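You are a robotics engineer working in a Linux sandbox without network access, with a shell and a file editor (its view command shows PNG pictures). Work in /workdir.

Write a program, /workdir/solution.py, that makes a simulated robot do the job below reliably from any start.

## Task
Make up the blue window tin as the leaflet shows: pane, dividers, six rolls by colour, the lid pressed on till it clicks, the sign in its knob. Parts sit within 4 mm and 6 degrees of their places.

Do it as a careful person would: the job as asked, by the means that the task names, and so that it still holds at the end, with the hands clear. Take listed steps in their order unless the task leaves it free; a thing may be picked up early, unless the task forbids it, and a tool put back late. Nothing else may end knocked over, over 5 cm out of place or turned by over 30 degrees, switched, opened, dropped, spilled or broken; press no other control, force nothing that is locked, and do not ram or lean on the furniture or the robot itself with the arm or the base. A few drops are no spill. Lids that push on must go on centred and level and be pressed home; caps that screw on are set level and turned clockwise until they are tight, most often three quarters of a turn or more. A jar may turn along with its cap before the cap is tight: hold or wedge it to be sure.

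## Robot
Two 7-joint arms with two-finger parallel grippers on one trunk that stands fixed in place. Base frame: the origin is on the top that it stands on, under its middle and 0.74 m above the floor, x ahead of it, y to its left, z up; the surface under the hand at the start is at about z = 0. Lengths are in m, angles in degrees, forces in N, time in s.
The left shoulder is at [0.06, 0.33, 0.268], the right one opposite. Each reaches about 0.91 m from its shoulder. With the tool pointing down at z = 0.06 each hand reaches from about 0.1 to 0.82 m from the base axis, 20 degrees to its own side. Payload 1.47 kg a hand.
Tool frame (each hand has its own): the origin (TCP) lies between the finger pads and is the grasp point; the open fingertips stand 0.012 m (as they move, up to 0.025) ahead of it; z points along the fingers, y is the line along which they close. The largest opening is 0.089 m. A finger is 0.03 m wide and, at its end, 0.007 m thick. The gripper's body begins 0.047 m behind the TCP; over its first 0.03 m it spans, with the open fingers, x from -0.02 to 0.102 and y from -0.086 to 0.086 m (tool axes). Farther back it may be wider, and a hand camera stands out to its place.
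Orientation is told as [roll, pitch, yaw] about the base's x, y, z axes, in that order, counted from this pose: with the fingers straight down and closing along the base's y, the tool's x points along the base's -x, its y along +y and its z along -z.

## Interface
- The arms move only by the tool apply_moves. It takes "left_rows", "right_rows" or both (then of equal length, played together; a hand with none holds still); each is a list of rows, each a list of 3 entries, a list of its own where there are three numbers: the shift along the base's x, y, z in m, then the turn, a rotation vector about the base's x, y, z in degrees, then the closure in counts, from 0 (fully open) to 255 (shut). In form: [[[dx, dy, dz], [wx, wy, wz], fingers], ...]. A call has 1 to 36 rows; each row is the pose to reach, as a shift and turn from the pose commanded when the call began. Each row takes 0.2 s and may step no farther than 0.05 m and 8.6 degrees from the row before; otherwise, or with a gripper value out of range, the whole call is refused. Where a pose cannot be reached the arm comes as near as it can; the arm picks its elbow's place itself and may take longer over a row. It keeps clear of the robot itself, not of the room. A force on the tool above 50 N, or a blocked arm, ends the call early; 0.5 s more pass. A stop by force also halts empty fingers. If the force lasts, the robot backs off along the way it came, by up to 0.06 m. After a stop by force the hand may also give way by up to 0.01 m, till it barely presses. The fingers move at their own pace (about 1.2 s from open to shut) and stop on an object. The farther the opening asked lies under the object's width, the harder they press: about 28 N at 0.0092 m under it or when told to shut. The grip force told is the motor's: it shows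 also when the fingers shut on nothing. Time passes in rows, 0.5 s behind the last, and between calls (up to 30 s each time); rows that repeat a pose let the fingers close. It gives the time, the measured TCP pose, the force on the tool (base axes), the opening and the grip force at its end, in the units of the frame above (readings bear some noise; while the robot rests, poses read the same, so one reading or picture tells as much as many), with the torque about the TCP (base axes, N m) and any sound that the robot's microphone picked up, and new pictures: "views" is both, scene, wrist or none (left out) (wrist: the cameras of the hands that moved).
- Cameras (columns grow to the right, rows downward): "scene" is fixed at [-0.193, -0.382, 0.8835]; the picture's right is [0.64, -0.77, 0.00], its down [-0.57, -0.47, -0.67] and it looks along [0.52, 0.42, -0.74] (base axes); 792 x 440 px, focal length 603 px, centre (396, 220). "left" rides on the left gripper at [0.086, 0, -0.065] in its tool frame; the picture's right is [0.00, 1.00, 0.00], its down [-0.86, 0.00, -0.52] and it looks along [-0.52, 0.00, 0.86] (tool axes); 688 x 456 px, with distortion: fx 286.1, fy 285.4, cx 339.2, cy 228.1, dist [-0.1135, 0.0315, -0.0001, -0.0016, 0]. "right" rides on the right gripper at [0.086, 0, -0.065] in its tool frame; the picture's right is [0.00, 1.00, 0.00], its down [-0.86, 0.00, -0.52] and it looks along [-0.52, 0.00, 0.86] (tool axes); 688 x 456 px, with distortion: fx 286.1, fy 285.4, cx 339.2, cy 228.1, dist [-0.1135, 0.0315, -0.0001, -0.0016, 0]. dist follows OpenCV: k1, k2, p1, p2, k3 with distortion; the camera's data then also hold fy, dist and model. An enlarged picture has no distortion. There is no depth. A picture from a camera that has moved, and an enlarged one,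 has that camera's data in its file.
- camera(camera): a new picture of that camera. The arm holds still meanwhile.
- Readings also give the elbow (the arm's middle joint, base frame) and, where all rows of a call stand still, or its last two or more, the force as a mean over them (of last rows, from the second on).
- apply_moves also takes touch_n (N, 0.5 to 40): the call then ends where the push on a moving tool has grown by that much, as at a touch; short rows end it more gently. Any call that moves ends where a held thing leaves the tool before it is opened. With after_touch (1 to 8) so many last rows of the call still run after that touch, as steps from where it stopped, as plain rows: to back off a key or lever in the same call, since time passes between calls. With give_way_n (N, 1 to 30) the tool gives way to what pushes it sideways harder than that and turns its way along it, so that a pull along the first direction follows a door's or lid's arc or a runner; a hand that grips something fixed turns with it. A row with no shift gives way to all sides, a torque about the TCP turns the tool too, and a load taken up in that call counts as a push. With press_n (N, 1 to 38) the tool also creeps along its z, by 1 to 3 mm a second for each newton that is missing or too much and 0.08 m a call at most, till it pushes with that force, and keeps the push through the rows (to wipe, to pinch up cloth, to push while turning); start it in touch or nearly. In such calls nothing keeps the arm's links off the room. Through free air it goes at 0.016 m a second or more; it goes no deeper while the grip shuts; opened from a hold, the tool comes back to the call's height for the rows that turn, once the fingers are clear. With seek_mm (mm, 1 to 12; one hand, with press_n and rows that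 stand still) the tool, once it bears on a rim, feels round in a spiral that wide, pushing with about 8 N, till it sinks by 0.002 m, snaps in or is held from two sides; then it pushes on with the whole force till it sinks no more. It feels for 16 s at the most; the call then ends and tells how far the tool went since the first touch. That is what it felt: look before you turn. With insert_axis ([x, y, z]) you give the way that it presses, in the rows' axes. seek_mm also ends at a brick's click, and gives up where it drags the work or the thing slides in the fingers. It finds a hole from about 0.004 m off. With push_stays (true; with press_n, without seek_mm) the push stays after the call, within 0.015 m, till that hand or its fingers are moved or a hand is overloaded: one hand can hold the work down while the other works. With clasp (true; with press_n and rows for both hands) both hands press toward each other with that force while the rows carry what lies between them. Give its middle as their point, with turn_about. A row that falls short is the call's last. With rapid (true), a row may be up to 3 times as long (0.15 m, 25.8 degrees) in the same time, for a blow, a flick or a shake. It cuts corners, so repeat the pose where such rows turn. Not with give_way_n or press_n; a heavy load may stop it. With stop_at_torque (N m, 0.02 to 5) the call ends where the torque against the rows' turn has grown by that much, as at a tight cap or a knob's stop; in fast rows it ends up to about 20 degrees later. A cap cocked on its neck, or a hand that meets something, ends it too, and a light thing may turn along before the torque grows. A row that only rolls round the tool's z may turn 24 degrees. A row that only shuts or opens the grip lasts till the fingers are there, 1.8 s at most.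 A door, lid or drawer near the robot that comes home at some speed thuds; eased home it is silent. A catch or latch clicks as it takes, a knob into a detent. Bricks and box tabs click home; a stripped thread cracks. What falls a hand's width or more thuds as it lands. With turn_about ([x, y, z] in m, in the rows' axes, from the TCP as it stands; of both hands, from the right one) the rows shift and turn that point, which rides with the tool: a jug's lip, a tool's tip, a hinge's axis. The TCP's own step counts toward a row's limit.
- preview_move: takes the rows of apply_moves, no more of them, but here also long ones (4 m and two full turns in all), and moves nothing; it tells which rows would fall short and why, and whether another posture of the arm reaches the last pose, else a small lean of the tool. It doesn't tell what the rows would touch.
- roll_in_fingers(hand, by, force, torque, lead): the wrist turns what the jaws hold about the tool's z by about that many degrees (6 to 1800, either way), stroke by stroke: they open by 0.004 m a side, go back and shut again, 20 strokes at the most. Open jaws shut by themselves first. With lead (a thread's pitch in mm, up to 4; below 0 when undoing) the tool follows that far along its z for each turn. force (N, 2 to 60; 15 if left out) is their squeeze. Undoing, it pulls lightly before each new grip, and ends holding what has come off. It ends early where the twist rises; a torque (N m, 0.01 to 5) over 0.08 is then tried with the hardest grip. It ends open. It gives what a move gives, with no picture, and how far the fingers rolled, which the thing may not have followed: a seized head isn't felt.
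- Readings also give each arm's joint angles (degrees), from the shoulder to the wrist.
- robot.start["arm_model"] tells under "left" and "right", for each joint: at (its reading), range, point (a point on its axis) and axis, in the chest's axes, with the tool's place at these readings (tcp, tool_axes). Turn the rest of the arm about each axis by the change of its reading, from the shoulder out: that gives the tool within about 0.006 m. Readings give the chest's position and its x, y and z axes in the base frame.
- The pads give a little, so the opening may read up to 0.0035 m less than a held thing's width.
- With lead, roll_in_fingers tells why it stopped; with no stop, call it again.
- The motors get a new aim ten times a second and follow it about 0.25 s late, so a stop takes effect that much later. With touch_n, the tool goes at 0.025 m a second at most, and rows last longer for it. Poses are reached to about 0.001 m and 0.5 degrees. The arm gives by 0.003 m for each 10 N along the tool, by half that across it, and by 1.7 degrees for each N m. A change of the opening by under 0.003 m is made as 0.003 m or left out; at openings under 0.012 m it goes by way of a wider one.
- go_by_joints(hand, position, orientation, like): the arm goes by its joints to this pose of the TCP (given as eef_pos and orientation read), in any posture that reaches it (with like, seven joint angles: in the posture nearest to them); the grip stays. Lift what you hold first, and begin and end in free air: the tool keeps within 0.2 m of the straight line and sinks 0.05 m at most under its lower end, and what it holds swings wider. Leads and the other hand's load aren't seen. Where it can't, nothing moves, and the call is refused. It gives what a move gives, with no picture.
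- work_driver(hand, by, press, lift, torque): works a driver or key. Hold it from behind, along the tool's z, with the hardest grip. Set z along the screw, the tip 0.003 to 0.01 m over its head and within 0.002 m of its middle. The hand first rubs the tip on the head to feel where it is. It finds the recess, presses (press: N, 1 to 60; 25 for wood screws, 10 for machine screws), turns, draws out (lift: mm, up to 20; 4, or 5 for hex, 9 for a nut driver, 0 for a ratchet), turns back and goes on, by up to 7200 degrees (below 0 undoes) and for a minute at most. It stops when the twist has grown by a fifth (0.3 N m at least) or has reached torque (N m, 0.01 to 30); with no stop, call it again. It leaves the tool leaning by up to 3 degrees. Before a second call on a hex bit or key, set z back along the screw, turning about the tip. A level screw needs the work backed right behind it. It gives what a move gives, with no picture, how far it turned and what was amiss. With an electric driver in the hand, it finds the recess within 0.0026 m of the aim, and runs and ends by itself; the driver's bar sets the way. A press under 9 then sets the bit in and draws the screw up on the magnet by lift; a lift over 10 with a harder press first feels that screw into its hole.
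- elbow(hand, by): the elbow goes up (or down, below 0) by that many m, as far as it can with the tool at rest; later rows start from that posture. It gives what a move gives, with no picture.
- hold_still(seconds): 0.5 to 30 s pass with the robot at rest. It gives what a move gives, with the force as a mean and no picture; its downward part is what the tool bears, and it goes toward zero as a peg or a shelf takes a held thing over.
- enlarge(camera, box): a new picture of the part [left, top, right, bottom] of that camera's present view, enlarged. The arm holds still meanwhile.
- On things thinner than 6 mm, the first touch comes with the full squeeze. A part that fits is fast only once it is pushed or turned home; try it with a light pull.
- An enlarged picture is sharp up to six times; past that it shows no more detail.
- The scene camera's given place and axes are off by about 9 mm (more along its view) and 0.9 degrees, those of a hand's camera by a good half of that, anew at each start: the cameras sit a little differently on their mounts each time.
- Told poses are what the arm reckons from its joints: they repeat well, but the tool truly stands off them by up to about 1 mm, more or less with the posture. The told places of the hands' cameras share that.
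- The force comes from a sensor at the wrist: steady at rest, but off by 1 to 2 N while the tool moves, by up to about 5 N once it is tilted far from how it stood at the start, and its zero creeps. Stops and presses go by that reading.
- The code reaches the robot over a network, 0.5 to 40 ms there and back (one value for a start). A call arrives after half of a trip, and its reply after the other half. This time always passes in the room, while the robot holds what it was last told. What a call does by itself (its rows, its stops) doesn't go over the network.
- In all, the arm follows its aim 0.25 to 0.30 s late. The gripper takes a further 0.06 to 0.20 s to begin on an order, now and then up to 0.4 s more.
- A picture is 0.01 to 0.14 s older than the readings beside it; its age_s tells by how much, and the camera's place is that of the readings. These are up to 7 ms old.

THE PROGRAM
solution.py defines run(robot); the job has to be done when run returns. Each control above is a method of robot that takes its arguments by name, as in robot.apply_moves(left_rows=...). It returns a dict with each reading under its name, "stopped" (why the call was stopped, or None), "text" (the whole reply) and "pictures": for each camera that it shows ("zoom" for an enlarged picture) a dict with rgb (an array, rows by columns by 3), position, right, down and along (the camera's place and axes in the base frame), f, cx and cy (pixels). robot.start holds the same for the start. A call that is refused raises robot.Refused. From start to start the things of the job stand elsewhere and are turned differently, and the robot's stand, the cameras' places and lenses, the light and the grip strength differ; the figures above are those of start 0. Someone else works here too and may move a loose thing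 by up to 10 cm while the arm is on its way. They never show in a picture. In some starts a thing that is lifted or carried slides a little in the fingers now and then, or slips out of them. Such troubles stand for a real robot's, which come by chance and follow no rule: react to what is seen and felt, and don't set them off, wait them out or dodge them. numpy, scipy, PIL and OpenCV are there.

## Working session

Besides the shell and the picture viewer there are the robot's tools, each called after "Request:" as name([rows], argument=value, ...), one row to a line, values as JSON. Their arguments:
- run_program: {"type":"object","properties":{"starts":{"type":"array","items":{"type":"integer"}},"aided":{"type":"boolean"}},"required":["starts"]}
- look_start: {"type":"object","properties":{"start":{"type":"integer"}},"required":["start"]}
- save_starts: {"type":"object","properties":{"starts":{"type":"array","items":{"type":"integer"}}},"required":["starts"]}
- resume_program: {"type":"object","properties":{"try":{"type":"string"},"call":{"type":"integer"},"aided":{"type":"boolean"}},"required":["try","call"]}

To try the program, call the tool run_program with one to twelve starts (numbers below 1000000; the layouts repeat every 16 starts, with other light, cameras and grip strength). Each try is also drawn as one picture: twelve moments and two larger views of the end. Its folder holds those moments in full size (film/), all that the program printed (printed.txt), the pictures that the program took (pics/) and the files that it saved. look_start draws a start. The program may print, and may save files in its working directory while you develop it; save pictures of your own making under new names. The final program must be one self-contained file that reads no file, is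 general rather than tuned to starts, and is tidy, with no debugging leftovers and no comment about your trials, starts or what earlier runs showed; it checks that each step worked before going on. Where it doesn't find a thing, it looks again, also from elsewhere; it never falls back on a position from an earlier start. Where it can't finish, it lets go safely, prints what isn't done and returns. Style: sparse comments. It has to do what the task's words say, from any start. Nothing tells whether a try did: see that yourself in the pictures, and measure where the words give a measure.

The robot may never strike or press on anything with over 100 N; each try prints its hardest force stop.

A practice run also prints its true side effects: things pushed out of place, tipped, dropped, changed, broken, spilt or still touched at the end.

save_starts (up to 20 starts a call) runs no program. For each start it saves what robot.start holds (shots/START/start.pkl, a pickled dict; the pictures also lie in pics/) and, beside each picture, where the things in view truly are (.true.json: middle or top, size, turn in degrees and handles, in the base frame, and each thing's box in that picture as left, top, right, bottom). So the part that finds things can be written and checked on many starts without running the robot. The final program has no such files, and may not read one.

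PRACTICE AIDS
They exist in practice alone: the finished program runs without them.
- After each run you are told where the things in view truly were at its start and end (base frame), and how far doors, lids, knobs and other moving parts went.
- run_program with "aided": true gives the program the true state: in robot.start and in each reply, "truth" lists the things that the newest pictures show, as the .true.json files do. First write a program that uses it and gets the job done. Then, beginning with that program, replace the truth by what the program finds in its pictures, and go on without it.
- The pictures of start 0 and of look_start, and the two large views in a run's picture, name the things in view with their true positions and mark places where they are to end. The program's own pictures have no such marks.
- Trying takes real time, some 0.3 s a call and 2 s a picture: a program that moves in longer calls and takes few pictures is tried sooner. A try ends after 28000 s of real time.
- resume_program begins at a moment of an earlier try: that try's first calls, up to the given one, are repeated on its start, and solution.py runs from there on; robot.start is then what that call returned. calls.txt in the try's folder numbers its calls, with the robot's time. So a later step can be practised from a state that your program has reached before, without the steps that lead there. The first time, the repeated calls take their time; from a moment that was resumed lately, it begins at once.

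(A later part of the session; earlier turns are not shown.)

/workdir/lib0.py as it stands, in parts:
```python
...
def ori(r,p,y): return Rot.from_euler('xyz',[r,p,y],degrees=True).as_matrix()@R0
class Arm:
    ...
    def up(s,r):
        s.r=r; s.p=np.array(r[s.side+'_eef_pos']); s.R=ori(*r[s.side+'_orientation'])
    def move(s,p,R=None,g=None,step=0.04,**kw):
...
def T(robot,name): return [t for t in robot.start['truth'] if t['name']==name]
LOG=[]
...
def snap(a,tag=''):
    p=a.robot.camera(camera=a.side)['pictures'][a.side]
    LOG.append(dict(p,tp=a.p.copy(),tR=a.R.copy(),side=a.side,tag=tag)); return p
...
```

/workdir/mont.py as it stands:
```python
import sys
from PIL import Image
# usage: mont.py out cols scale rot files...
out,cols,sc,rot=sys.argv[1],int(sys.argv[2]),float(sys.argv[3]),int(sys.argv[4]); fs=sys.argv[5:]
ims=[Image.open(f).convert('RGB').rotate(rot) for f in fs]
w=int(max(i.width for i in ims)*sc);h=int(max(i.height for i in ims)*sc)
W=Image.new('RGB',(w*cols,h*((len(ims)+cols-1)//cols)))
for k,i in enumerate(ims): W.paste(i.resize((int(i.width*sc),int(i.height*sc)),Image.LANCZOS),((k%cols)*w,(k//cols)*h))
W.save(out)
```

View /workdir/v/a.png

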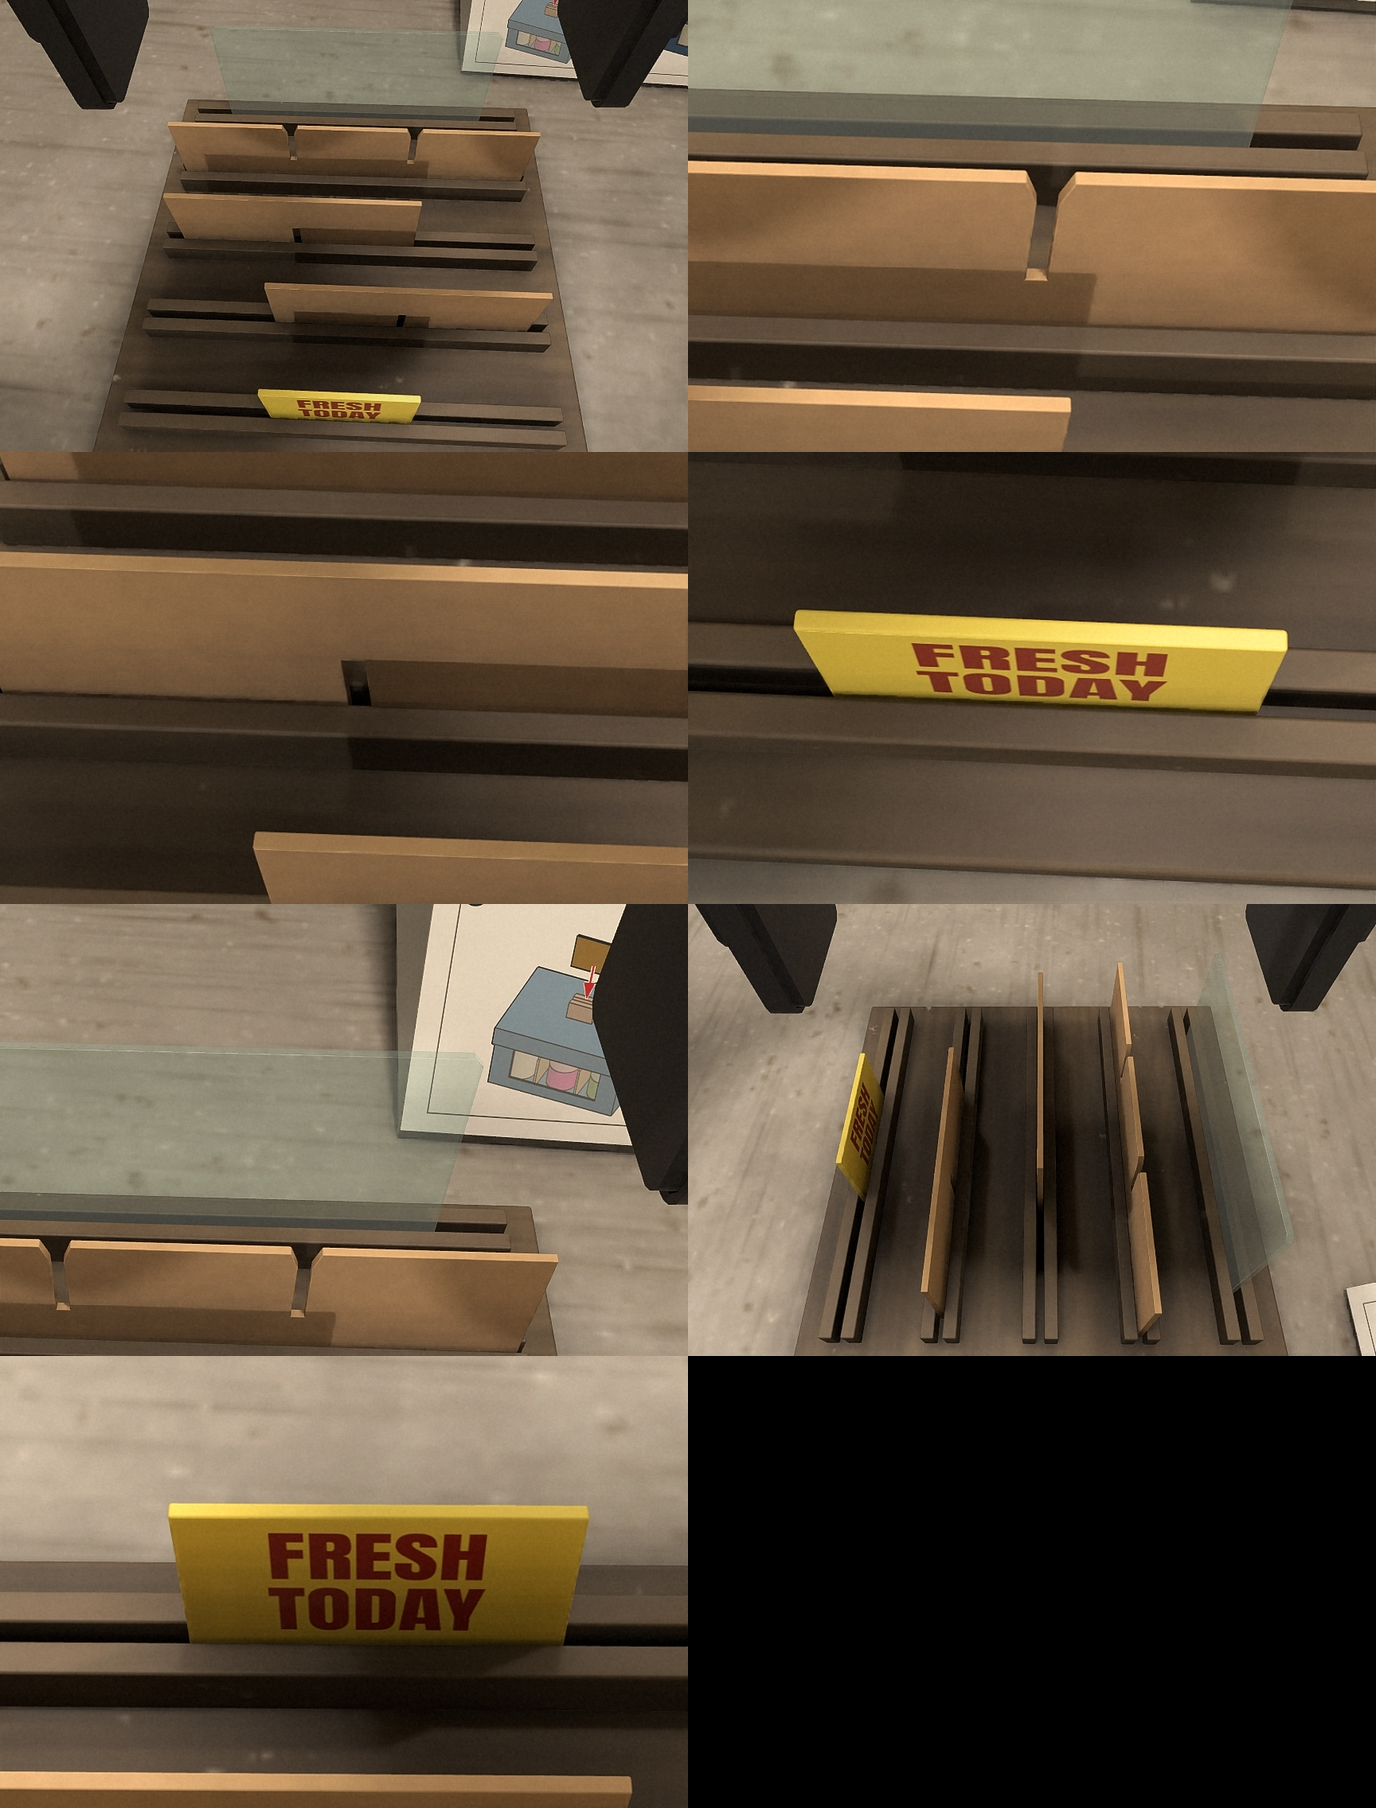

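View /workdir/v/b.png

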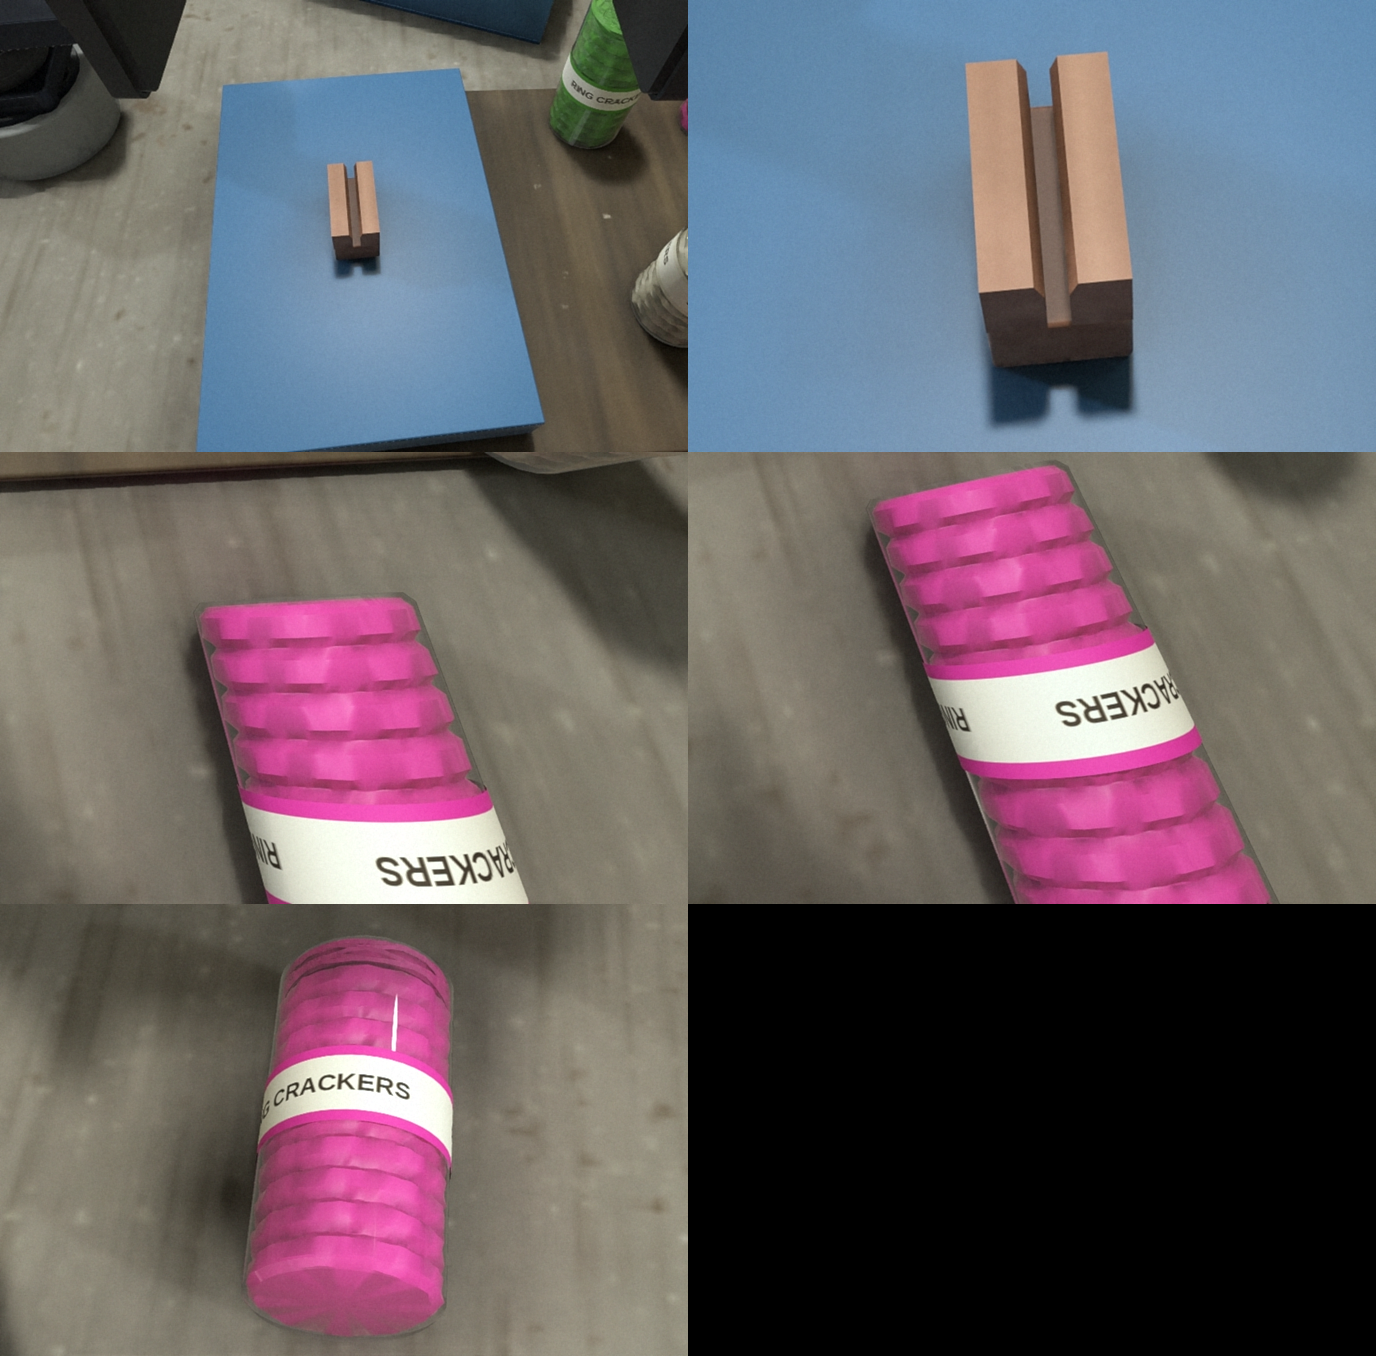

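View /workdir/runs/006_start0/film.png

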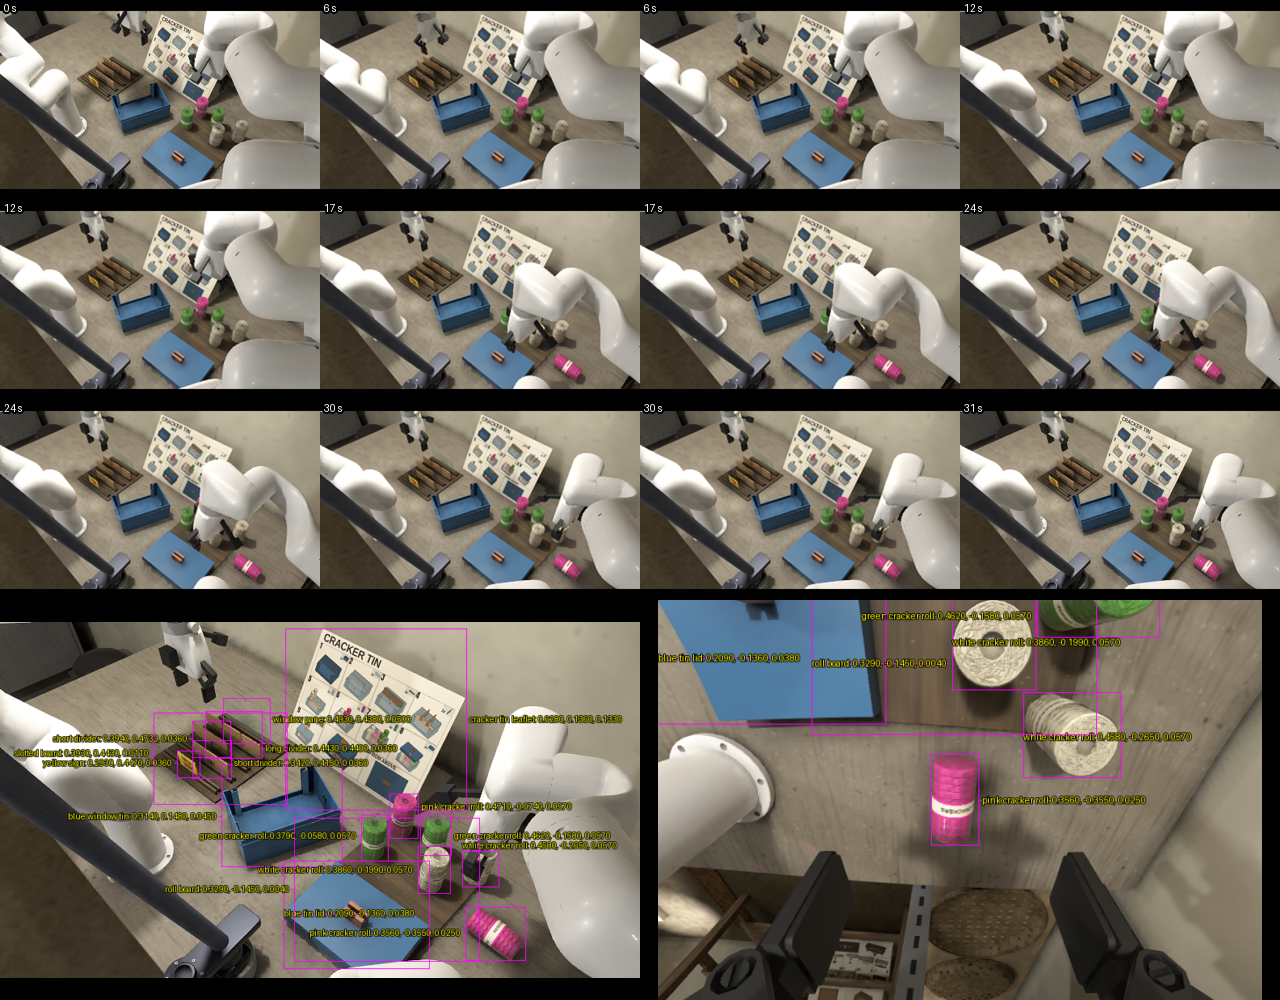

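```bash
cd /workdir
cat lib0.py > solution.py; cat >> solution.py <<'EOF'
def run(robot):
    import io,contextlib
    L=Arm(robot,'left'); Rr=Arm(robot,'right')
    def go(a,p,y):
        with contextlib.redirect_stdout(io.StringIO()): r=a.move(p,ori(0,0,y),views='none')
        s=a.side; print(s[0],p,y,'|',r[s+'_joint angles'],r[s+'_elbow'],r['stopped'] or '',np.round(np.linalg.norm(a.p-p),4))
    def el(a,by):
        try:
            r=robot.elbow(hand=a.side,by=by); a.up(r); s=a.side; print('elbow',by,r[s+'_joint angles'],r[s+'_elbow'],r['stopped'] or '',r['clock'])
        except robot.Refused as e: print('refused',e)
    go(L,[0.3,0.4,0.3],0)
    for p,y in [([0.37,-0.13,0.3],0),([0.21,-0.2,0.23],0),([0.21,-0.2,0.23],88),([0.37,-0.13,0.3],88),([0.21,-0.2,0.23],88)]: go(Rr,p,y)
    el(Rr,0.2)
    for p,y in [([0.21,-0.2,0.23],0),([0.21,-0.2,0.23],88),([0.21,-0.2,0.23],180),([0.37,-0.13,0.3],180),([0.21,-0.2,0.23],180),([0.25,-0.3,0.23],90),([0.25,-0.3,0.15],90),([0.25,0.1,0.2],90),([0.45,-0.3,0.2],90),([0.24,-0.45,0.2],90)]: go(Rr,p,y)
    el(Rr,0.2)
    for p,y in [([0.24,-0.45,0.15],90),([0.4,-0.3,0.2],90),([0.25,0.1,0.2],90),([0.25,0.1,0.2],200),([0.25,0.1,0.2],290),([0.3,-0.3,0.2],290),([0.3,-0.3,0.2],150),([0.3,-0.3,0.2],0),([0.3,-0.3,0.2],-60)]: go(Rr,p,y)
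    for p,y in [([0.3,0.4,0.2],90),([0.2,0.3,0.2],90),([0.2,0.3,0.12],90),([0.4,0.3,0.2],90),([0.22,-0.05,0.2],90),([0.22,-0.05,0.2],200),([0.22,-0.05,0.2],280),([0.3,0.4,0.2],270)]: go(L,p,y)
    print(robot.preview_move(left_rows=[[[0,0,0],[0,0,150],0]]))
EOF
```

```text
(no output)
```

Request:
run_program(starts=[9])

```text
start 9: the program ran to its end; ended at 89 s after 36 calls; force stops 0; side effects: none; picture: runs/007_start9/film.png
truly, at the start (base frame, m): blue window tin middle [0.217, -0.15, 0.045], turned 115.0 degrees; window pane middle [0.45, 0.173, 0.05], turned -88.0 degrees; long divider middle [0.4, 0.171, 0.036], turned -88.0 degrees; short divider middle [0.301, 0.138, 0.036], turned -88.0 degrees; short divider middle [0.349, 0.2, 0.036], turned -88.0 degrees; yellow sign middle [0.25, 0.166, 0.036], turned -88.0 degrees; white cracker roll middle [0.405, -0.44, 0.057], turned -76.0 degrees; white cracker roll middle [0.492, -0.52, 0.057], turned -36.0 degrees; pink cracker roll middle [0.41, -0.525, 0.057], turned -36.0 degrees; pink cracker roll middle [0.484, -0.249, 0.049], turned -30.0 degrees; green cracker roll middle [0.399, -0.356, 0.057], turned -116.0 degrees; green cracker roll middle [0.486, -0.435, 0.057], turned -76.0 degrees; blue tin lid middle [0.238, -0.485, 0.037], turned -90.0 degrees; roll board middle [0.353, -0.444, 0.004], turned -86.0 degrees; cracker tin leaflet middle [0.624, -0.091, 0.133], turned -88.0 degrees; slotted board middle [0.35, 0.17, 0.011], turned -88.0 degrees
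truly, at the end (base frame, m): blue window tin middle [0.217, -0.15, 0.045], turned 115.0 degrees; window pane middle [0.45, 0.173, 0.05], turned -88.0 degrees; long divider middle [0.4, 0.171, 0.036], turned -88.0 degrees; short divider middle [0.301, 0.138, 0.036], turned -88.0 degrees; short divider middle [0.349, 0.2, 0.036], turned -88.0 degrees; yellow sign middle [0.25, 0.166, 0.036], turned -88.0 degrees; white cracker roll middle [0.405, -0.44, 0.057], turned -76.0 degrees; white cracker roll middle [0.492, -0.52, 0.057], turned -36.0 degrees; pink cracker roll middle [0.41, -0.525, 0.057], turned -36.0 degrees; pink cracker roll middle [0.484, -0.249, 0.049], turned -30.0 degrees; green cracker roll middle [0.399, -0.356, 0.057], turned -116.0 degrees; green cracker roll middle [0.486, -0.435, 0.057], turned -76.0 degrees; blue tin lid middle [0.238, -0.485, 0.037], turned -90.0 degrees; roll board middle [0.353, -0.444, 0.004], turned -86.0 degrees; slotted board middle [0.35, 0.17, 0.011], turned -88.0 degrees; cracker tin leaflet middle [0.624, -0.091, 0.133], turned -88.0 degrees
[-0.1721, -0.3891, 0.445]  0.0014
r [0.25, -0.3, 0.23] 90 | [-18.8, -66.0, 19.0, 159.7, 17.7, 85.3, 77.8] [-0.1689, -0.234, 0.4332]  0.0013
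r [0.25, -0.3, 0.15] 90 | [-15.8, -64.8, 26.1, 172.1, 24.4, 72.1, 77.8] [-0.1689, -0.2408, 0.435]  0.001
r [0.25, 0.1, 0.2] 90 | [-33.8, -39.9, 85.6, 116.7, 41.7, 72.4, 125.3] [-0.0641, -0.1838, 0.495]  0.0006
r [0.45, -0.3, 0.2] 90 | [-48.0, -20.7, 48.9, 135.3, 18.0, 59.6, 79.6] [0.0421, -0.251, 0.5539]  0.0008
r [0.24, -0.45, 0.2] 90 | [-48.8, -55.4, 12.9, 162.3, 10.9, 73.1, 45.5] [-0.071, -0.163, 0.4769]  0.0009
elbow 0.2 [-40.9, -54.3, 6.2, 162.5, 5.3, 72.2, 51.2] [-0.093, -0.19, 0.4811]  41.8
r [0.24, -0.45, 0.15] 90 | [-40.3, -52.4, 6.8, 170.0, 6.1, 62.2, 50.8] [-0.089, -0.1961, 0.4879]  0.0009
r [0.4, -0.3, 0.2] 90 | [-30.1, -27.8, 32.3, 144.0, 16.6, 60.9, 81.1] [-0.01, -0.257, 0.5479]  0.0005
r [0.25, 0.1, 0.2] 90 | [-32.9, -28.3, 89.6, 117.7, 31.0, 66.2, 132.8] [-0.0281, -0.2111, 0.5262]  0.0007
r [0.25, 0.1, 0.2] 200 | [-40.0, -7.1, 104.1, 119.5, 7.8, 59.0, 40.2] [0.0551, -0.2602, 0.557]  0.0004
r [0.25, 0.1, 0.2] 290 | [-49.1, -4.4, 114.1, 119.5, 4.4, 58.9, -47.3] [0.0679, -0.266, 0.5589]  0.0002
r [0.3, -0.3, 0.2] 290 | [-108.3, 75.8, 132.8, 155.5, -45.5, 92.8, -56.1] [0.01, -0.6041, 0.3739]  0.0005
r [0.3, -0.3, 0.2] 150 | [-139.9, 53.8, 151.8, 158.6, -23.5, 72.9, 59.8] [-0.084, -0.484, 0.4781]  0.0006
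r [0.3, -0.3, 0.2] 0 | [-168.0, 47.8, 175.2, 159.8, -3.6, 67.8, 175.2] [-0.1172, -0.372, 0.5039]  0.0013
r [0.3, -0.3, 0.2] -60 | [-168.2, 47.7, 175.0, 159.8, -3.7, 67.8, 175.5] [-0.1172, -0.372, 0.5039]  0.0028
l [0.3, 0.4, 0.2] 90 | [9.8, -48.7, -22.7, 157.8, -18.0, 69.6, -89.2] [-0.1221, 0.3819, 0.498]  0.0008
l [0.2, 0.3, 0.2] 90 | [13.5, -73.9, -7.2, 168.8, -7.0, 85.0, -78.1] [-0.198, 0.3989, 0.3987]  0.0268
l [0.2, 0.3, 0.12] 90 | [14.4, -78.9, -5.5, 177.6, -5.5, 81.3, -75.6] [-0.2071, 0.404, 0.376]  0.035
l [0.4, 0.3, 0.2] 90 | [18.2, -24.1, -12.5, 144.7, -5.7, 59.0, -80.5] [-0.006, 0.3629, 0.556]  0.0011
l [0.22, -0.05, 0.2] 90 | [38.6, -10.4, 27.4, 131.6, 5.5, 57.7, -27.4] [0.04, 0.315, 0.5651]  0.0009
l [0.22, -0.05, 0.2] 200 | [27.6, -11.3, 37.8, 131.2, 8.3, 58.2, 80.5] [0.0299, 0.309, 0.563]  0.0004
l [0.22, -0.05, 0.2] 280 | [17.5, -13.1, 47.4, 131.0, 11.0, 58.7, 158.5] [0.0179, 0.303, 0.5609]  0.0004
l [0.3, 0.4, 0.2] 270 | [0.0, -46.8, -14.7, 158.3, -11.2, 67.9, 84.2] [-0.119, 0.343, 0.5061]  0.001
{'stopped': None, 'text': 'every row is in reach', 'every row is in reach': '', 'pictures': {}}
```

```bash
cd /workdir; head -12 runs/007_start9/printed.txt; python3 -c "
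import pickle
for s in range(16):
    d=pickle.load(open(f'shots/{s}/start.pkl','rb'))
    print(s,d['left_eef_pos'],d['left_joint angles'],d['right_eef_pos'],d['right_joint angles'],d['pictures']['scene']['position'],d['pictures']['left']['f'],d['pictures']['right']['f'], d['arm_model']['left']['point'][0],d['chest position'])
"
```

```text
l [0.3, 0.4, 0.3] 0 | [36.4, -58.6, -31.8, 140.8, -26.8, 93.2, -163.0] [-0.1059, 0.4868, 0.4589]  0.0002
r [0.37, -0.13, 0.3] 0 | [-55.0, -59.3, 55.2, 122.0, 45.5, 98.5, 169.5] [-0.04, -0.1109, 0.4431]  0.0006
r [0.21, -0.2, 0.23] 0 | [-32.5, -89.0, 39.0, 154.5, 41.8, 108.4, 164.4] [-0.169, -0.1449, 0.3138]  0.0041
r [0.21, -0.2, 0.23] 88 | [8.1, -66.0, 22.9, 158.9, 21.0, 85.5, 108.0] [-0.1879, -0.3451, 0.4309]  0.0009
r [0.37, -0.13, 0.3] 88 | [-6.7, -25.7, 32.6, 125.6, 13.6, 77.2, 112.5] [-0.0241, -0.2918, 0.5509]  0.0005
r [0.21, -0.2, 0.23] 88 | [8.4, -66.3, 22.9, 159.1, 21.0, 85.5, 108.3] [-0.189, -0.3459, 0.4298]  0.0005
elbow 0.2 [30.7, -61.0, 7.5, 160.0, 6.7, 80.7, 125.1] [-0.1419, -0.442, 0.4552]  15.6
r [0.21, -0.2, 0.23] 0 | [-18.5, -79.8, 36.2, 156.3, 35.8, 99.1, 175.3] [-0.197, -0.211, 0.3611]  0.0006
r [0.21, -0.2, 0.23] 88 | [-18.1, -79.6, 36.1, 156.4, 35.7, 98.8, 174.5] [-0.197, -0.213, 0.3631]  0.0006
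r [0.21, -0.2, 0.23] 180 | [-18.1, -79.6, 36.1, 156.4, 35.6, 98.8, 174.5] [-0.197, -0.213, 0.3631]  0.0005
r [0.37, -0.13, 0.3] 180 | [8.1, -22.9, 20.6, 126.0, 8.1, 75.8, 25.1] [-0.011, -0.3209, 0.5571]  0.0007
r [0.21, -0.2, 0.23] 180 | [18.0, -63.2, 16.8, 159.7, 15.0, 82.7, 23.8] [-0.1721, -0.3891, 0.445]  0.0014
0 [0.4018, 0.23, 0.3335] [69.9, -33.7, -39.6, 121.9, -20.8, 85.6, -143.1] [0.3689, -0.1308, 0.3246] [55.8, -23.1, -18.6, 122.3, -7.3, 79.7, -140.2] [-0.193  -0.382   0.8835] 286.1 286.1 [0.06, 0.33, 0.0] [-0.0, -0.0002, 0.268]
1 [0.3188, 0.0282, 0.3692] [43.5, -15.2, 5.0, 109.4, 1.2, 85.7, -131.8] [0.3484, -0.3036, 0.3357] [59.6, -49.0, -33.9, 130.2, -24.9, 93.1, -145.8] [0.0905 0.7817 0.6747] 286.1 286.1 [0.06, 0.33, 0.0] [0.0001, 0.0001, 0.2679]
2 [0.446, 0.1229, 0.2668] [39.2, -7.4, -10.4, 118.5, -1.4, 68.8, -150.6] [0.4113, -0.2126, 0.3151] [89.0, -40.7, -50.9, 121.7, -30.5, 87.3, -132.4] [ 0.0223 -0.0381  1.1149] 286.1 286.1 [0.06, 0.33, 0.0] [-0.0001, -0.0001, 0.2681]
3 [0.462, 0.0312, 0.3642] [27.9, 5.1, 9.3, 88.6, -0.8, 86.4, -142.8] [0.3671, -0.3264, 0.3128] [69.8, -55.6, -43.0, 130.7, -34.4, 95.0, -141.5] [-0.0331  0.0674  1.0677] 286.1 286.1 [0.06, 0.33, 0.0] [-0.0001, 0.0001, 0.2679]
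4 [0.4626, 0.0044, 0.3007] [26.9, 7.8, 13.1, 95.7, -1.8, 76.8, -139.7] [0.4422, -0.4766, 0.3551] [-59.9, -16.2, 33.0, 109.8, 8.7, 84.0, 151.1] [-0.0907 -0.0062  0.7774] 286.1 286.1 [0.06, 0.33, 0.0] [0.0, -0.0001, 0.2682]
5 [0.3479, 0.1798, 0.3392] [65.2, -34.8, -26.9, 125.9, -15.0, 86.0, -136.5] [0.4108, -0.2125, 0.3198] [89.1, -40.6, -50.6, 120.9, -30.4, 88.0, -132.4] [ 0.0544 -0.1752  1.1146] 286.1 286.1 [0.06, 0.33, 0.0] [-0.0, 0.0, 0.268]
6 [0.3166, 0.0485, 0.3691] [40.6, -18.4, 5.7, 112.3, 1.8, 86.0, -134.1] [0.3911, -0.3245, 0.3518] [76.3, -51.7, -45.0, 120.4, -34.1, 99.5, -141.9] [-0.1356 -0.0724  1.0494] 286.1 286.1 [0.06, 0.33, 0.0] [0.0, 0.0, 0.268]
7 [0.3705, 0.2777, 0.3084] [34.9, -34.6, -19.1, 132.9, -10.8, 80.4, -159.1] [0.3897, -0.0357, 0.3257] [36.5, -7.2, 4.9, 108.8, 0.6, 78.5, -138.8] [-0.0761  0.3477  1.462 ] 286.1 286.1 [0.06, 0.33, 0.0] [0.0, 0.0, 0.2681]
8 [0.4618, -0.0261, 0.3552] [37.8, 12.6, 4.5, 80.4, -1.0, 87.0, -137.8] [0.4109, -0.4792, 0.3496] [-60.2, -22.2, 29.8, 115.6, 10.9, 84.1, 146.5] [ 0.0402 -0.0569  1.1216] 286.1 286.1 [0.06, 0.33, 0.0] [0.0001, 0.0, 0.2681]
9 [0.3183, -0.0357, 0.3692] [52.1, -5.4, 2.5, 99.7, 0.2, 85.7, -125.4] [0.2839, -0.4003, 0.275] [-55.6, -57.0, 24.9, 147.6, 20.8, 87.0, 137.4] [-0.3921 -1.6328  0.7165] 286.1 286.1 [0.06, 0.33, 0.0] [0.0, 0.0, 0.2679]
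10 [0.4196, 0.2654, 0.285] [65.5, -33.0, -44.1, 128.2, -22.9, 77.8, -148.6] [0.3891, -0.0432, 0.307] [36.1, -8.3, 4.6, 112.9, 0.7, 75.4, -139.5] [-0.0889  0.0071  0.7791] 286.1 286.1 [0.06, 0.33, 0.0] [-0.0001, 0.0, 0.268]
11 [0.4235, 0.186, 0.314] [72.6, -24.4, -41.8, 119.7, -16.3, 79.4, -143.6] [0.4121, -0.2097, 0.2628] [65.3, -26.8, -39.5, 130.5, -17.6, 71.8, -145.6] [-0.0423 -0.1852  1.1375] 286.1 286.1 [0.06, 0.33, 0.0] [-0.0, -0.0003, 0.268]
12 [0.3888, 0.0486, 0.3271] [37.6, -9.1, 2.7, 110.5, 0.4, 78.6, -139.8] [0.4382, -0.2565, 0.2973] [86.5, -41.2, -56.1, 121.7, -33.3, 85.3, -138.6] [-0.0506 -0.0326  1.1203] 286.1 286.1 [0.06, 0.33, 0.0] [0.0, -0.0, 0.268]
13 [0.3397, 0.1953, 0.3516] [58.3, -35.8, -22.5, 125.6, -12.9, 88.3, -139.7] [0.3817, -0.0861, 0.3668] [45.0, -14.2, -6.7, 108.9, -1.6, 85.3, -141.4] [-0.0108 -0.0998  1.1142] 286.1 286.1 [0.06, 0.33, 0.0] [-0.0001, -0.0002, 0.2679]
14 [0.4002, 0.2323, 0.3329] [43.4, -26.5, -21.4, 123.1, -9.5, 81.9, -154.7] [0.4488, -0.1152, 0.2698] [35.6, -6.2, -6.4, 116.9, -0.7, 69.4, -150.4] [-0.0459 -0.0356  1.0629] 286.1 286.1 [0.06, 0.33, 0.0] [0.0001, 0.0, 0.2682]
15 [0.4351, 0.1583, 0.2927] [48.2, -13.8, -21.1, 119.7, -5.2, 73.3, -150.8] [0.376, -0.2698, 0.3088] [61.7, -41.1, -36.5, 130.9, -23.1, 84.7, -145.2] [-0.0169 -0.0249  1.1043] 286.1 286.1 [0.06, 0.33, 0.0] [0.0002, -0.0001, 0.268]
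```

```bash
cd /workdir; cat >> lib0.py <<'EOF'
class Kin:
    def __init__(s,robot,side):
        m=robot.start['arm_model'][side]; c=np.array(robot.start['chest position'])
        s.q0=np.radians(m['at']); s.pt=np.array(m['point'])+c; s.ax=np.array(m['axis']); s.ax/=np.linalg.norm(s.ax,axis=1)[:,None]
        s.tcp=np.array(m['tcp'])+c; s.Rt=np.array(m['tool_axes']).T; s.lim=np.radians(m['range'])
    def fk(s,q):
        R=np.eye(3); t=np.zeros(3); pts=[]; axs=[]
        for i in range(7):
            pts.append(R@s.pt[i]+t); axs.append(R@s.ax[i])
            Ri=Rot.from_rotvec(s.ax[i]*(q[i]-s.q0[i])).as_matrix()
            t=t+R@(s.pt[i]-Ri@s.pt[i]); R=R@Ri
        return R@s.tcp+t,R@s.Rt,np.array(pts),np.array(axs)
    def ik(s,p,R,q):
        q=q.copy(); free=[0,1,3,4,5,6]
        for _ in range(60):
            P,Q,pts,axs=s.fk(q); e=np.r_[p-P,Rot.from_matrix(R@Q.T).as_rotvec()*0.3]
            if np.linalg.norm(e)<1e-5: break
            J=np.c_[np.cross(axs,P-pts),axs*0.3].T[:,free]
            d=np.linalg.solve(J.T@J+1e-5*np.eye(6),J.T@e); q[free]+=d*min(1,0.4/abs(d).max())
        return q
EOF
cat lib0.py > solution.py; cat >> solution.py <<'EOF'
def run(robot):
    L=Arm(robot,'left'); Rr=Arm(robot,'right')
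    K={a.side:Kin(robot,a.side) for a in (L,Rr)}
    def gj(a,p,y,j3=0,pitch=0,pic=False):
        s=a.side; sg=1 if s=='right' else -1
        az=np.degrees(np.arctan2(p[1]+0.33*sg,p[0]-0.06))
        q=K[s].ik(np.array(p),ori(0,pitch,y),np.radians([sg*az-j3,-20,j3,130,0,75,sg*(180-(y-az)%360)]))
        try:
            r=robot.go_by_joints(hand=s,position=list(p),orientation=[0,pitch,y],like=np.degrees(q).tolist()); a.up(r)
            print(s[0],p,y,np.degrees(q).round(1),'\n    ',r[s+'_joint angles'],r[s+'_elbow'],r['stopped'] or '',np.round(a.p-p,4),r[s+'_orientation'],r['clock'])
        except robot.Refused as e: print('refused',np.degrees(q).round(1),e)
        if pic: a.up(robot.hold_still(seconds=0.5)); snap(a)
    gj(L,[0.35,0.45,0.35],90)
    gj(Rr,[0.4,-0.1,0.35],180)
    gj(Rr,[0.4,-0.1,0.35],270,pitch=-50,pic=True)
    gj(Rr,[0.35,-0.05,0.45],250,pitch=-50,pic=True)
    gj(Rr,[0.45,-0.2,0.45],250,pitch=-50,pic=True)
    gj(Rr,[0.3,0.0,0.35],180,pitch=-30,pic=True)
    gj(Rr,[0.3,0.1,0.35],200,pitch=-30,pic=True)
    gj(Rr,[0.3,-0.15,0.3],88,j3=20)
    gj(Rr,[0.21,-0.2,0.23],88,j3=30)
    gj(Rr,[0.21,-0.2,0.23],88,j3=15)
    gj(Rr,[0.21,-0.2,0.23],88,j3=0)
    gj(Rr,[0.21,-0.2,0.23],88,j3=-10)
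    gj(Rr,[0.21,-0.2,0.23],88,j3=-20)
    gj(Rr,[0.21,-0.2,0.23],88,j3=-30)
    pickle.dump(LOG,open('log.pkl','wb'))
EOF
```

```text
(no output)
```

Request:
run_program(starts=[0])

```text
start 0: the program ran to its end; ended at 28 s after 24 calls; force stops 0; side effects: none; picture: runs/008_start0/film.png
truly, at the start (base frame, m): blue window tin middle [0.314, 0.148, 0.045], turned 152.0 degrees; window pane middle [0.493, 0.438, 0.05], turned -92.0 degrees; long divider middle [0.443, 0.44, 0.036], turned -92.0 degrees; short divider middle [0.342, 0.415, 0.036], turned -92.0 degrees; short divider middle [0.394, 0.473, 0.036], turned -92.0 degrees; yellow sign middle [0.293, 0.447, 0.036], turned -92.0 degrees; white cracker roll middle [0.386, -0.199, 0.057], turned 97.0 degrees; white cracker roll middle [0.458, -0.265, 0.057], turned 120.0 degrees; pink cracker roll middle [0.356, -0.355, 0.025], turned 174.0 degrees; pink cracker roll middle [0.471, -0.074, 0.057], turned -126.0 degrees; green cracker roll middle [0.379, -0.058, 0.057], turned 79.0 degrees; green cracker roll middle [0.462, -0.158, 0.057], turned -86.0 degrees; blue tin lid middle [0.209, -0.136, 0.038], turned 88.0 degrees; roll board middle [0.329, -0.145, 0.004], turned -96.0 degrees; cracker tin leaflet middle [0.628, 0.136, 0.133], turned -96.0 degrees; slotted board middle [0.393, 0.443, 0.011], turned -92.0 degrees
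truly, at the end (base frame, m): blue window tin middle [0.314, 0.148, 0.045], turned 152.0 degrees; window pane middle [0.493, 0.438, 0.05], turned -92.0 degrees; long divider middle [0.443, 0.44, 0.036], turned -92.0 degrees; short divider middle [0.342, 0.415, 0.036], turned -92.0 degrees; short divider middle [0.394, 0.473, 0.036], turned -92.0 degrees; yellow sign middle [0.293, 0.447, 0.036], turned -92.0 degrees; white cracker roll middle [0.386, -0.199, 0.057], turned 97.0 degrees; white cracker roll middle [0.458, -0.265, 0.057], turned 120.0 degrees; pink cracker roll middle [0.356, -0.355, 0.025], turned 174.0 degrees; pink cracker roll middle [0.471, -0.074, 0.057], turned -126.0 degrees; green cracker roll middle [0.379, -0.058, 0.057], turned 79.0 degrees; green cracker roll middle [0.462, -0.158, 0.057], turned -86.0 degrees; blue tin lid middle [0.209, -0.136, 0.038], turned 88.0 degrees; roll board middle [0.329, -0.145, 0.004], turned -96.0 degrees; slotted board middle [0.393, 0.443, 0.011], turned -92.0 degrees
5] [-0.04, 0.2878, 0.5452]  [0.0003 0.0002 0.0002] [0.1, 0.1, 90.0] 2.6
r [0.4, -0.1, 0.35] 180 [ 34.1 -13.1   0.  110.7  -0.   82.4  34.1] 
     [31.5, -13.1, 2.3, 110.6, 0.4, 82.5, 33.7] [0.0459, -0.336, 0.5651]  [ 0.     -0.0001  0.    ] [0.1, 0.0, 179.9] 6.7
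r [0.4, -0.1, 0.35] 270 [ 53.   15.5   0.   84.8 -31.8 119.2 -42.7] 
     [50.6, 15.5, 3.0, 84.8, -32.4, 119.5, -42.1] [0.1399, -0.2289, 0.536]  [-0.0001  0.      0.    ] [0.1, -50.1, -90.1] 8.9
refused [ 57.4  56.7   0.   -0.  -42.4 168.8 -49.9] it found no way there; nothing moved
r [0.45, -0.2, 0.45] 250 [ 37.7  23.2   0.   58.2 -37.3 137.4 -51.5] 
     [37.8, 23.3, -0.4, 57.9, -37.2, 137.5, -51.5] [0.19, -0.2301, 0.516]  [ 0.0005 -0.0003  0.0001] [0.0, -49.9, -110.2] 12.2
r [0.3, 0.0, 0.35] 180 [ 41.5   3.7   0.   93.4  20.1 105.3  42.9] 
     [41.4, 3.5, 0.0, 93.6, 20.2, 105.2, 43.0] [0.1129, -0.2841, 0.5568]  [-0.0004  0.0006  0.0004] [-0.2, -30.0, 179.9] 15.8
r [0.3, 0.1, 0.35] 200 [ 52.   27.9   0.   59.6  17.4 117.4  36.6] 
     [52.3, 28.1, -0.5, 59.4, 17.5, 117.6, 36.6] [0.1732, -0.184, 0.5021]  [-0.0001  0.0004 -0.0001] [0.1, -30.1, -160.0] 18.2
r [0.3, -0.15, 0.3] 88 [  9.9 -38.2  20.  136.2  12.4  80.5 115.8] 
     [9.9, -38.4, 19.9, 136.4, 12.3, 80.4, 115.7] [-0.0841, -0.3369, 0.528]  [-0.0001 -0.0007  0.0001] [-0.2, 0.0, 88.0] 21.5
r [0.21, -0.2, 0.23] 88 [ -4.1 -71.3  30.  158.   28.3  90.6  98.7] 
     [-3.7, -71.3, 29.8, 158.1, 28.0, 90.5, 99.0] [-0.201, -0.2869, 0.4049]  [-0.0001 -0.0006 -0.0003] [-0.1, 0.1, 88.0] 22.9
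r [0.21, -0.2, 0.23] 88 [ 20.3 -62.4  15.  159.6  13.4  82.2 117.5] 
     [21.8, -62.1, 13.9, 159.7, 12.4, 81.9, 118.5] [-0.1631, -0.4051, 0.4501]  [ 0.0002 -0.0001 -0.0001] [0.1, 0.0, 88.1] 24.2
r [0.21, -0.2, 0.23] 88 [ 41.  -60.2   0.  160.1  -0.   80.1 133. ] 
     [37.8, -60.2, 2.2, 160.0, 2.0, 80.2, 130.5] [-0.1221, -0.468, 0.4591]  [ 0.0003 -0.0003  0.0004] [0.0, 0.0, 88.1] 25.2
r [0.21, -0.2, 0.23] 88 [ 54.6 -61.2 -10.  159.9  -8.9  81.  143.1] 
     [50.0, -60.7, -6.7, 160.0, -5.9, 80.6, 139.6] [-0.083, -0.5102, 0.4571]  [ 0.0002 -0.0003  0.0001] [0.0, 0.0, 88.0] 26.2
r [0.21, -0.2, 0.23] 88 [ 69.  -64.4 -20.  159.3 -18.1  84.  154. ] 
     [63.3, -63.0, -16.3, 159.5, -14.5, 82.7, 149.6] [-0.0342, -0.5491, 0.446]  [ 0.0003 -0.0005  0.0002] [0.0, 0.0, 88.0] 27.2
r [0.21, -0.2, 0.23] 88 [ 86.  -71.4 -30.  158.  -28.3  90.6 167.2] 
     [85.2, -71.0, -29.6, 158.1, -27.7, 90.4, 166.5] [0.0639, -0.5941, 0.4059]  [-0.0005  0.      0.    ] [0.1, 0.0, 88.1] 28.3
```

```bash
cd /workdir; cd $(ls -d runs/* | tail -1)/pics; pwd; head -8 ../printed.txt; python3 /workdir/mont.py /workdir/v/a.png 2 1 180 $(ls *right.png | tail -n +2)
```

```text
/workdir/runs/008_start0/pics
l [0.35, 0.45, 0.35] 90 [ -22.5  -31.7    0.   126.     0.    85.8 -112.5] 
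     [-22.7, -31.5, 0.1, 125.8, 0.1, 85.9, -112.5] [-0.04, 0.2878, 0.5452]  [0.0003 0.0002 0.0002] [0.1, 0.1, 90.0] 2.6
r [0.4, -0.1, 0.35] 180 [ 34.1 -13.1   0.  110.7  -0.   82.4  34.1] 
     [31.5, -13.1, 2.3, 110.6, 0.4, 82.5, 33.7] [0.0459, -0.336, 0.5651]  [ 0.     -0.0001  0.    ] [0.1, 0.0, 179.9] 6.7
r [0.4, -0.1, 0.35] 270 [ 53.   15.5   0.   84.8 -31.8 119.2 -42.7] 
     [50.6, 15.5, 3.0, 84.8, -32.4, 119.5, -42.1] [0.1399, -0.2289, 0.536]  [-0.0001  0.      0.    ] [0.1, -50.1, -90.1] 8.9
refused [ 57.4  56.7   0.   -0.  -42.4 168.8 -49.9] it found no way there; nothing moved
r [0.45, -0.2, 0.45] 250 [ 37.7  23.2   0.   58.2 -37.3 137.4 -51.5] 
```

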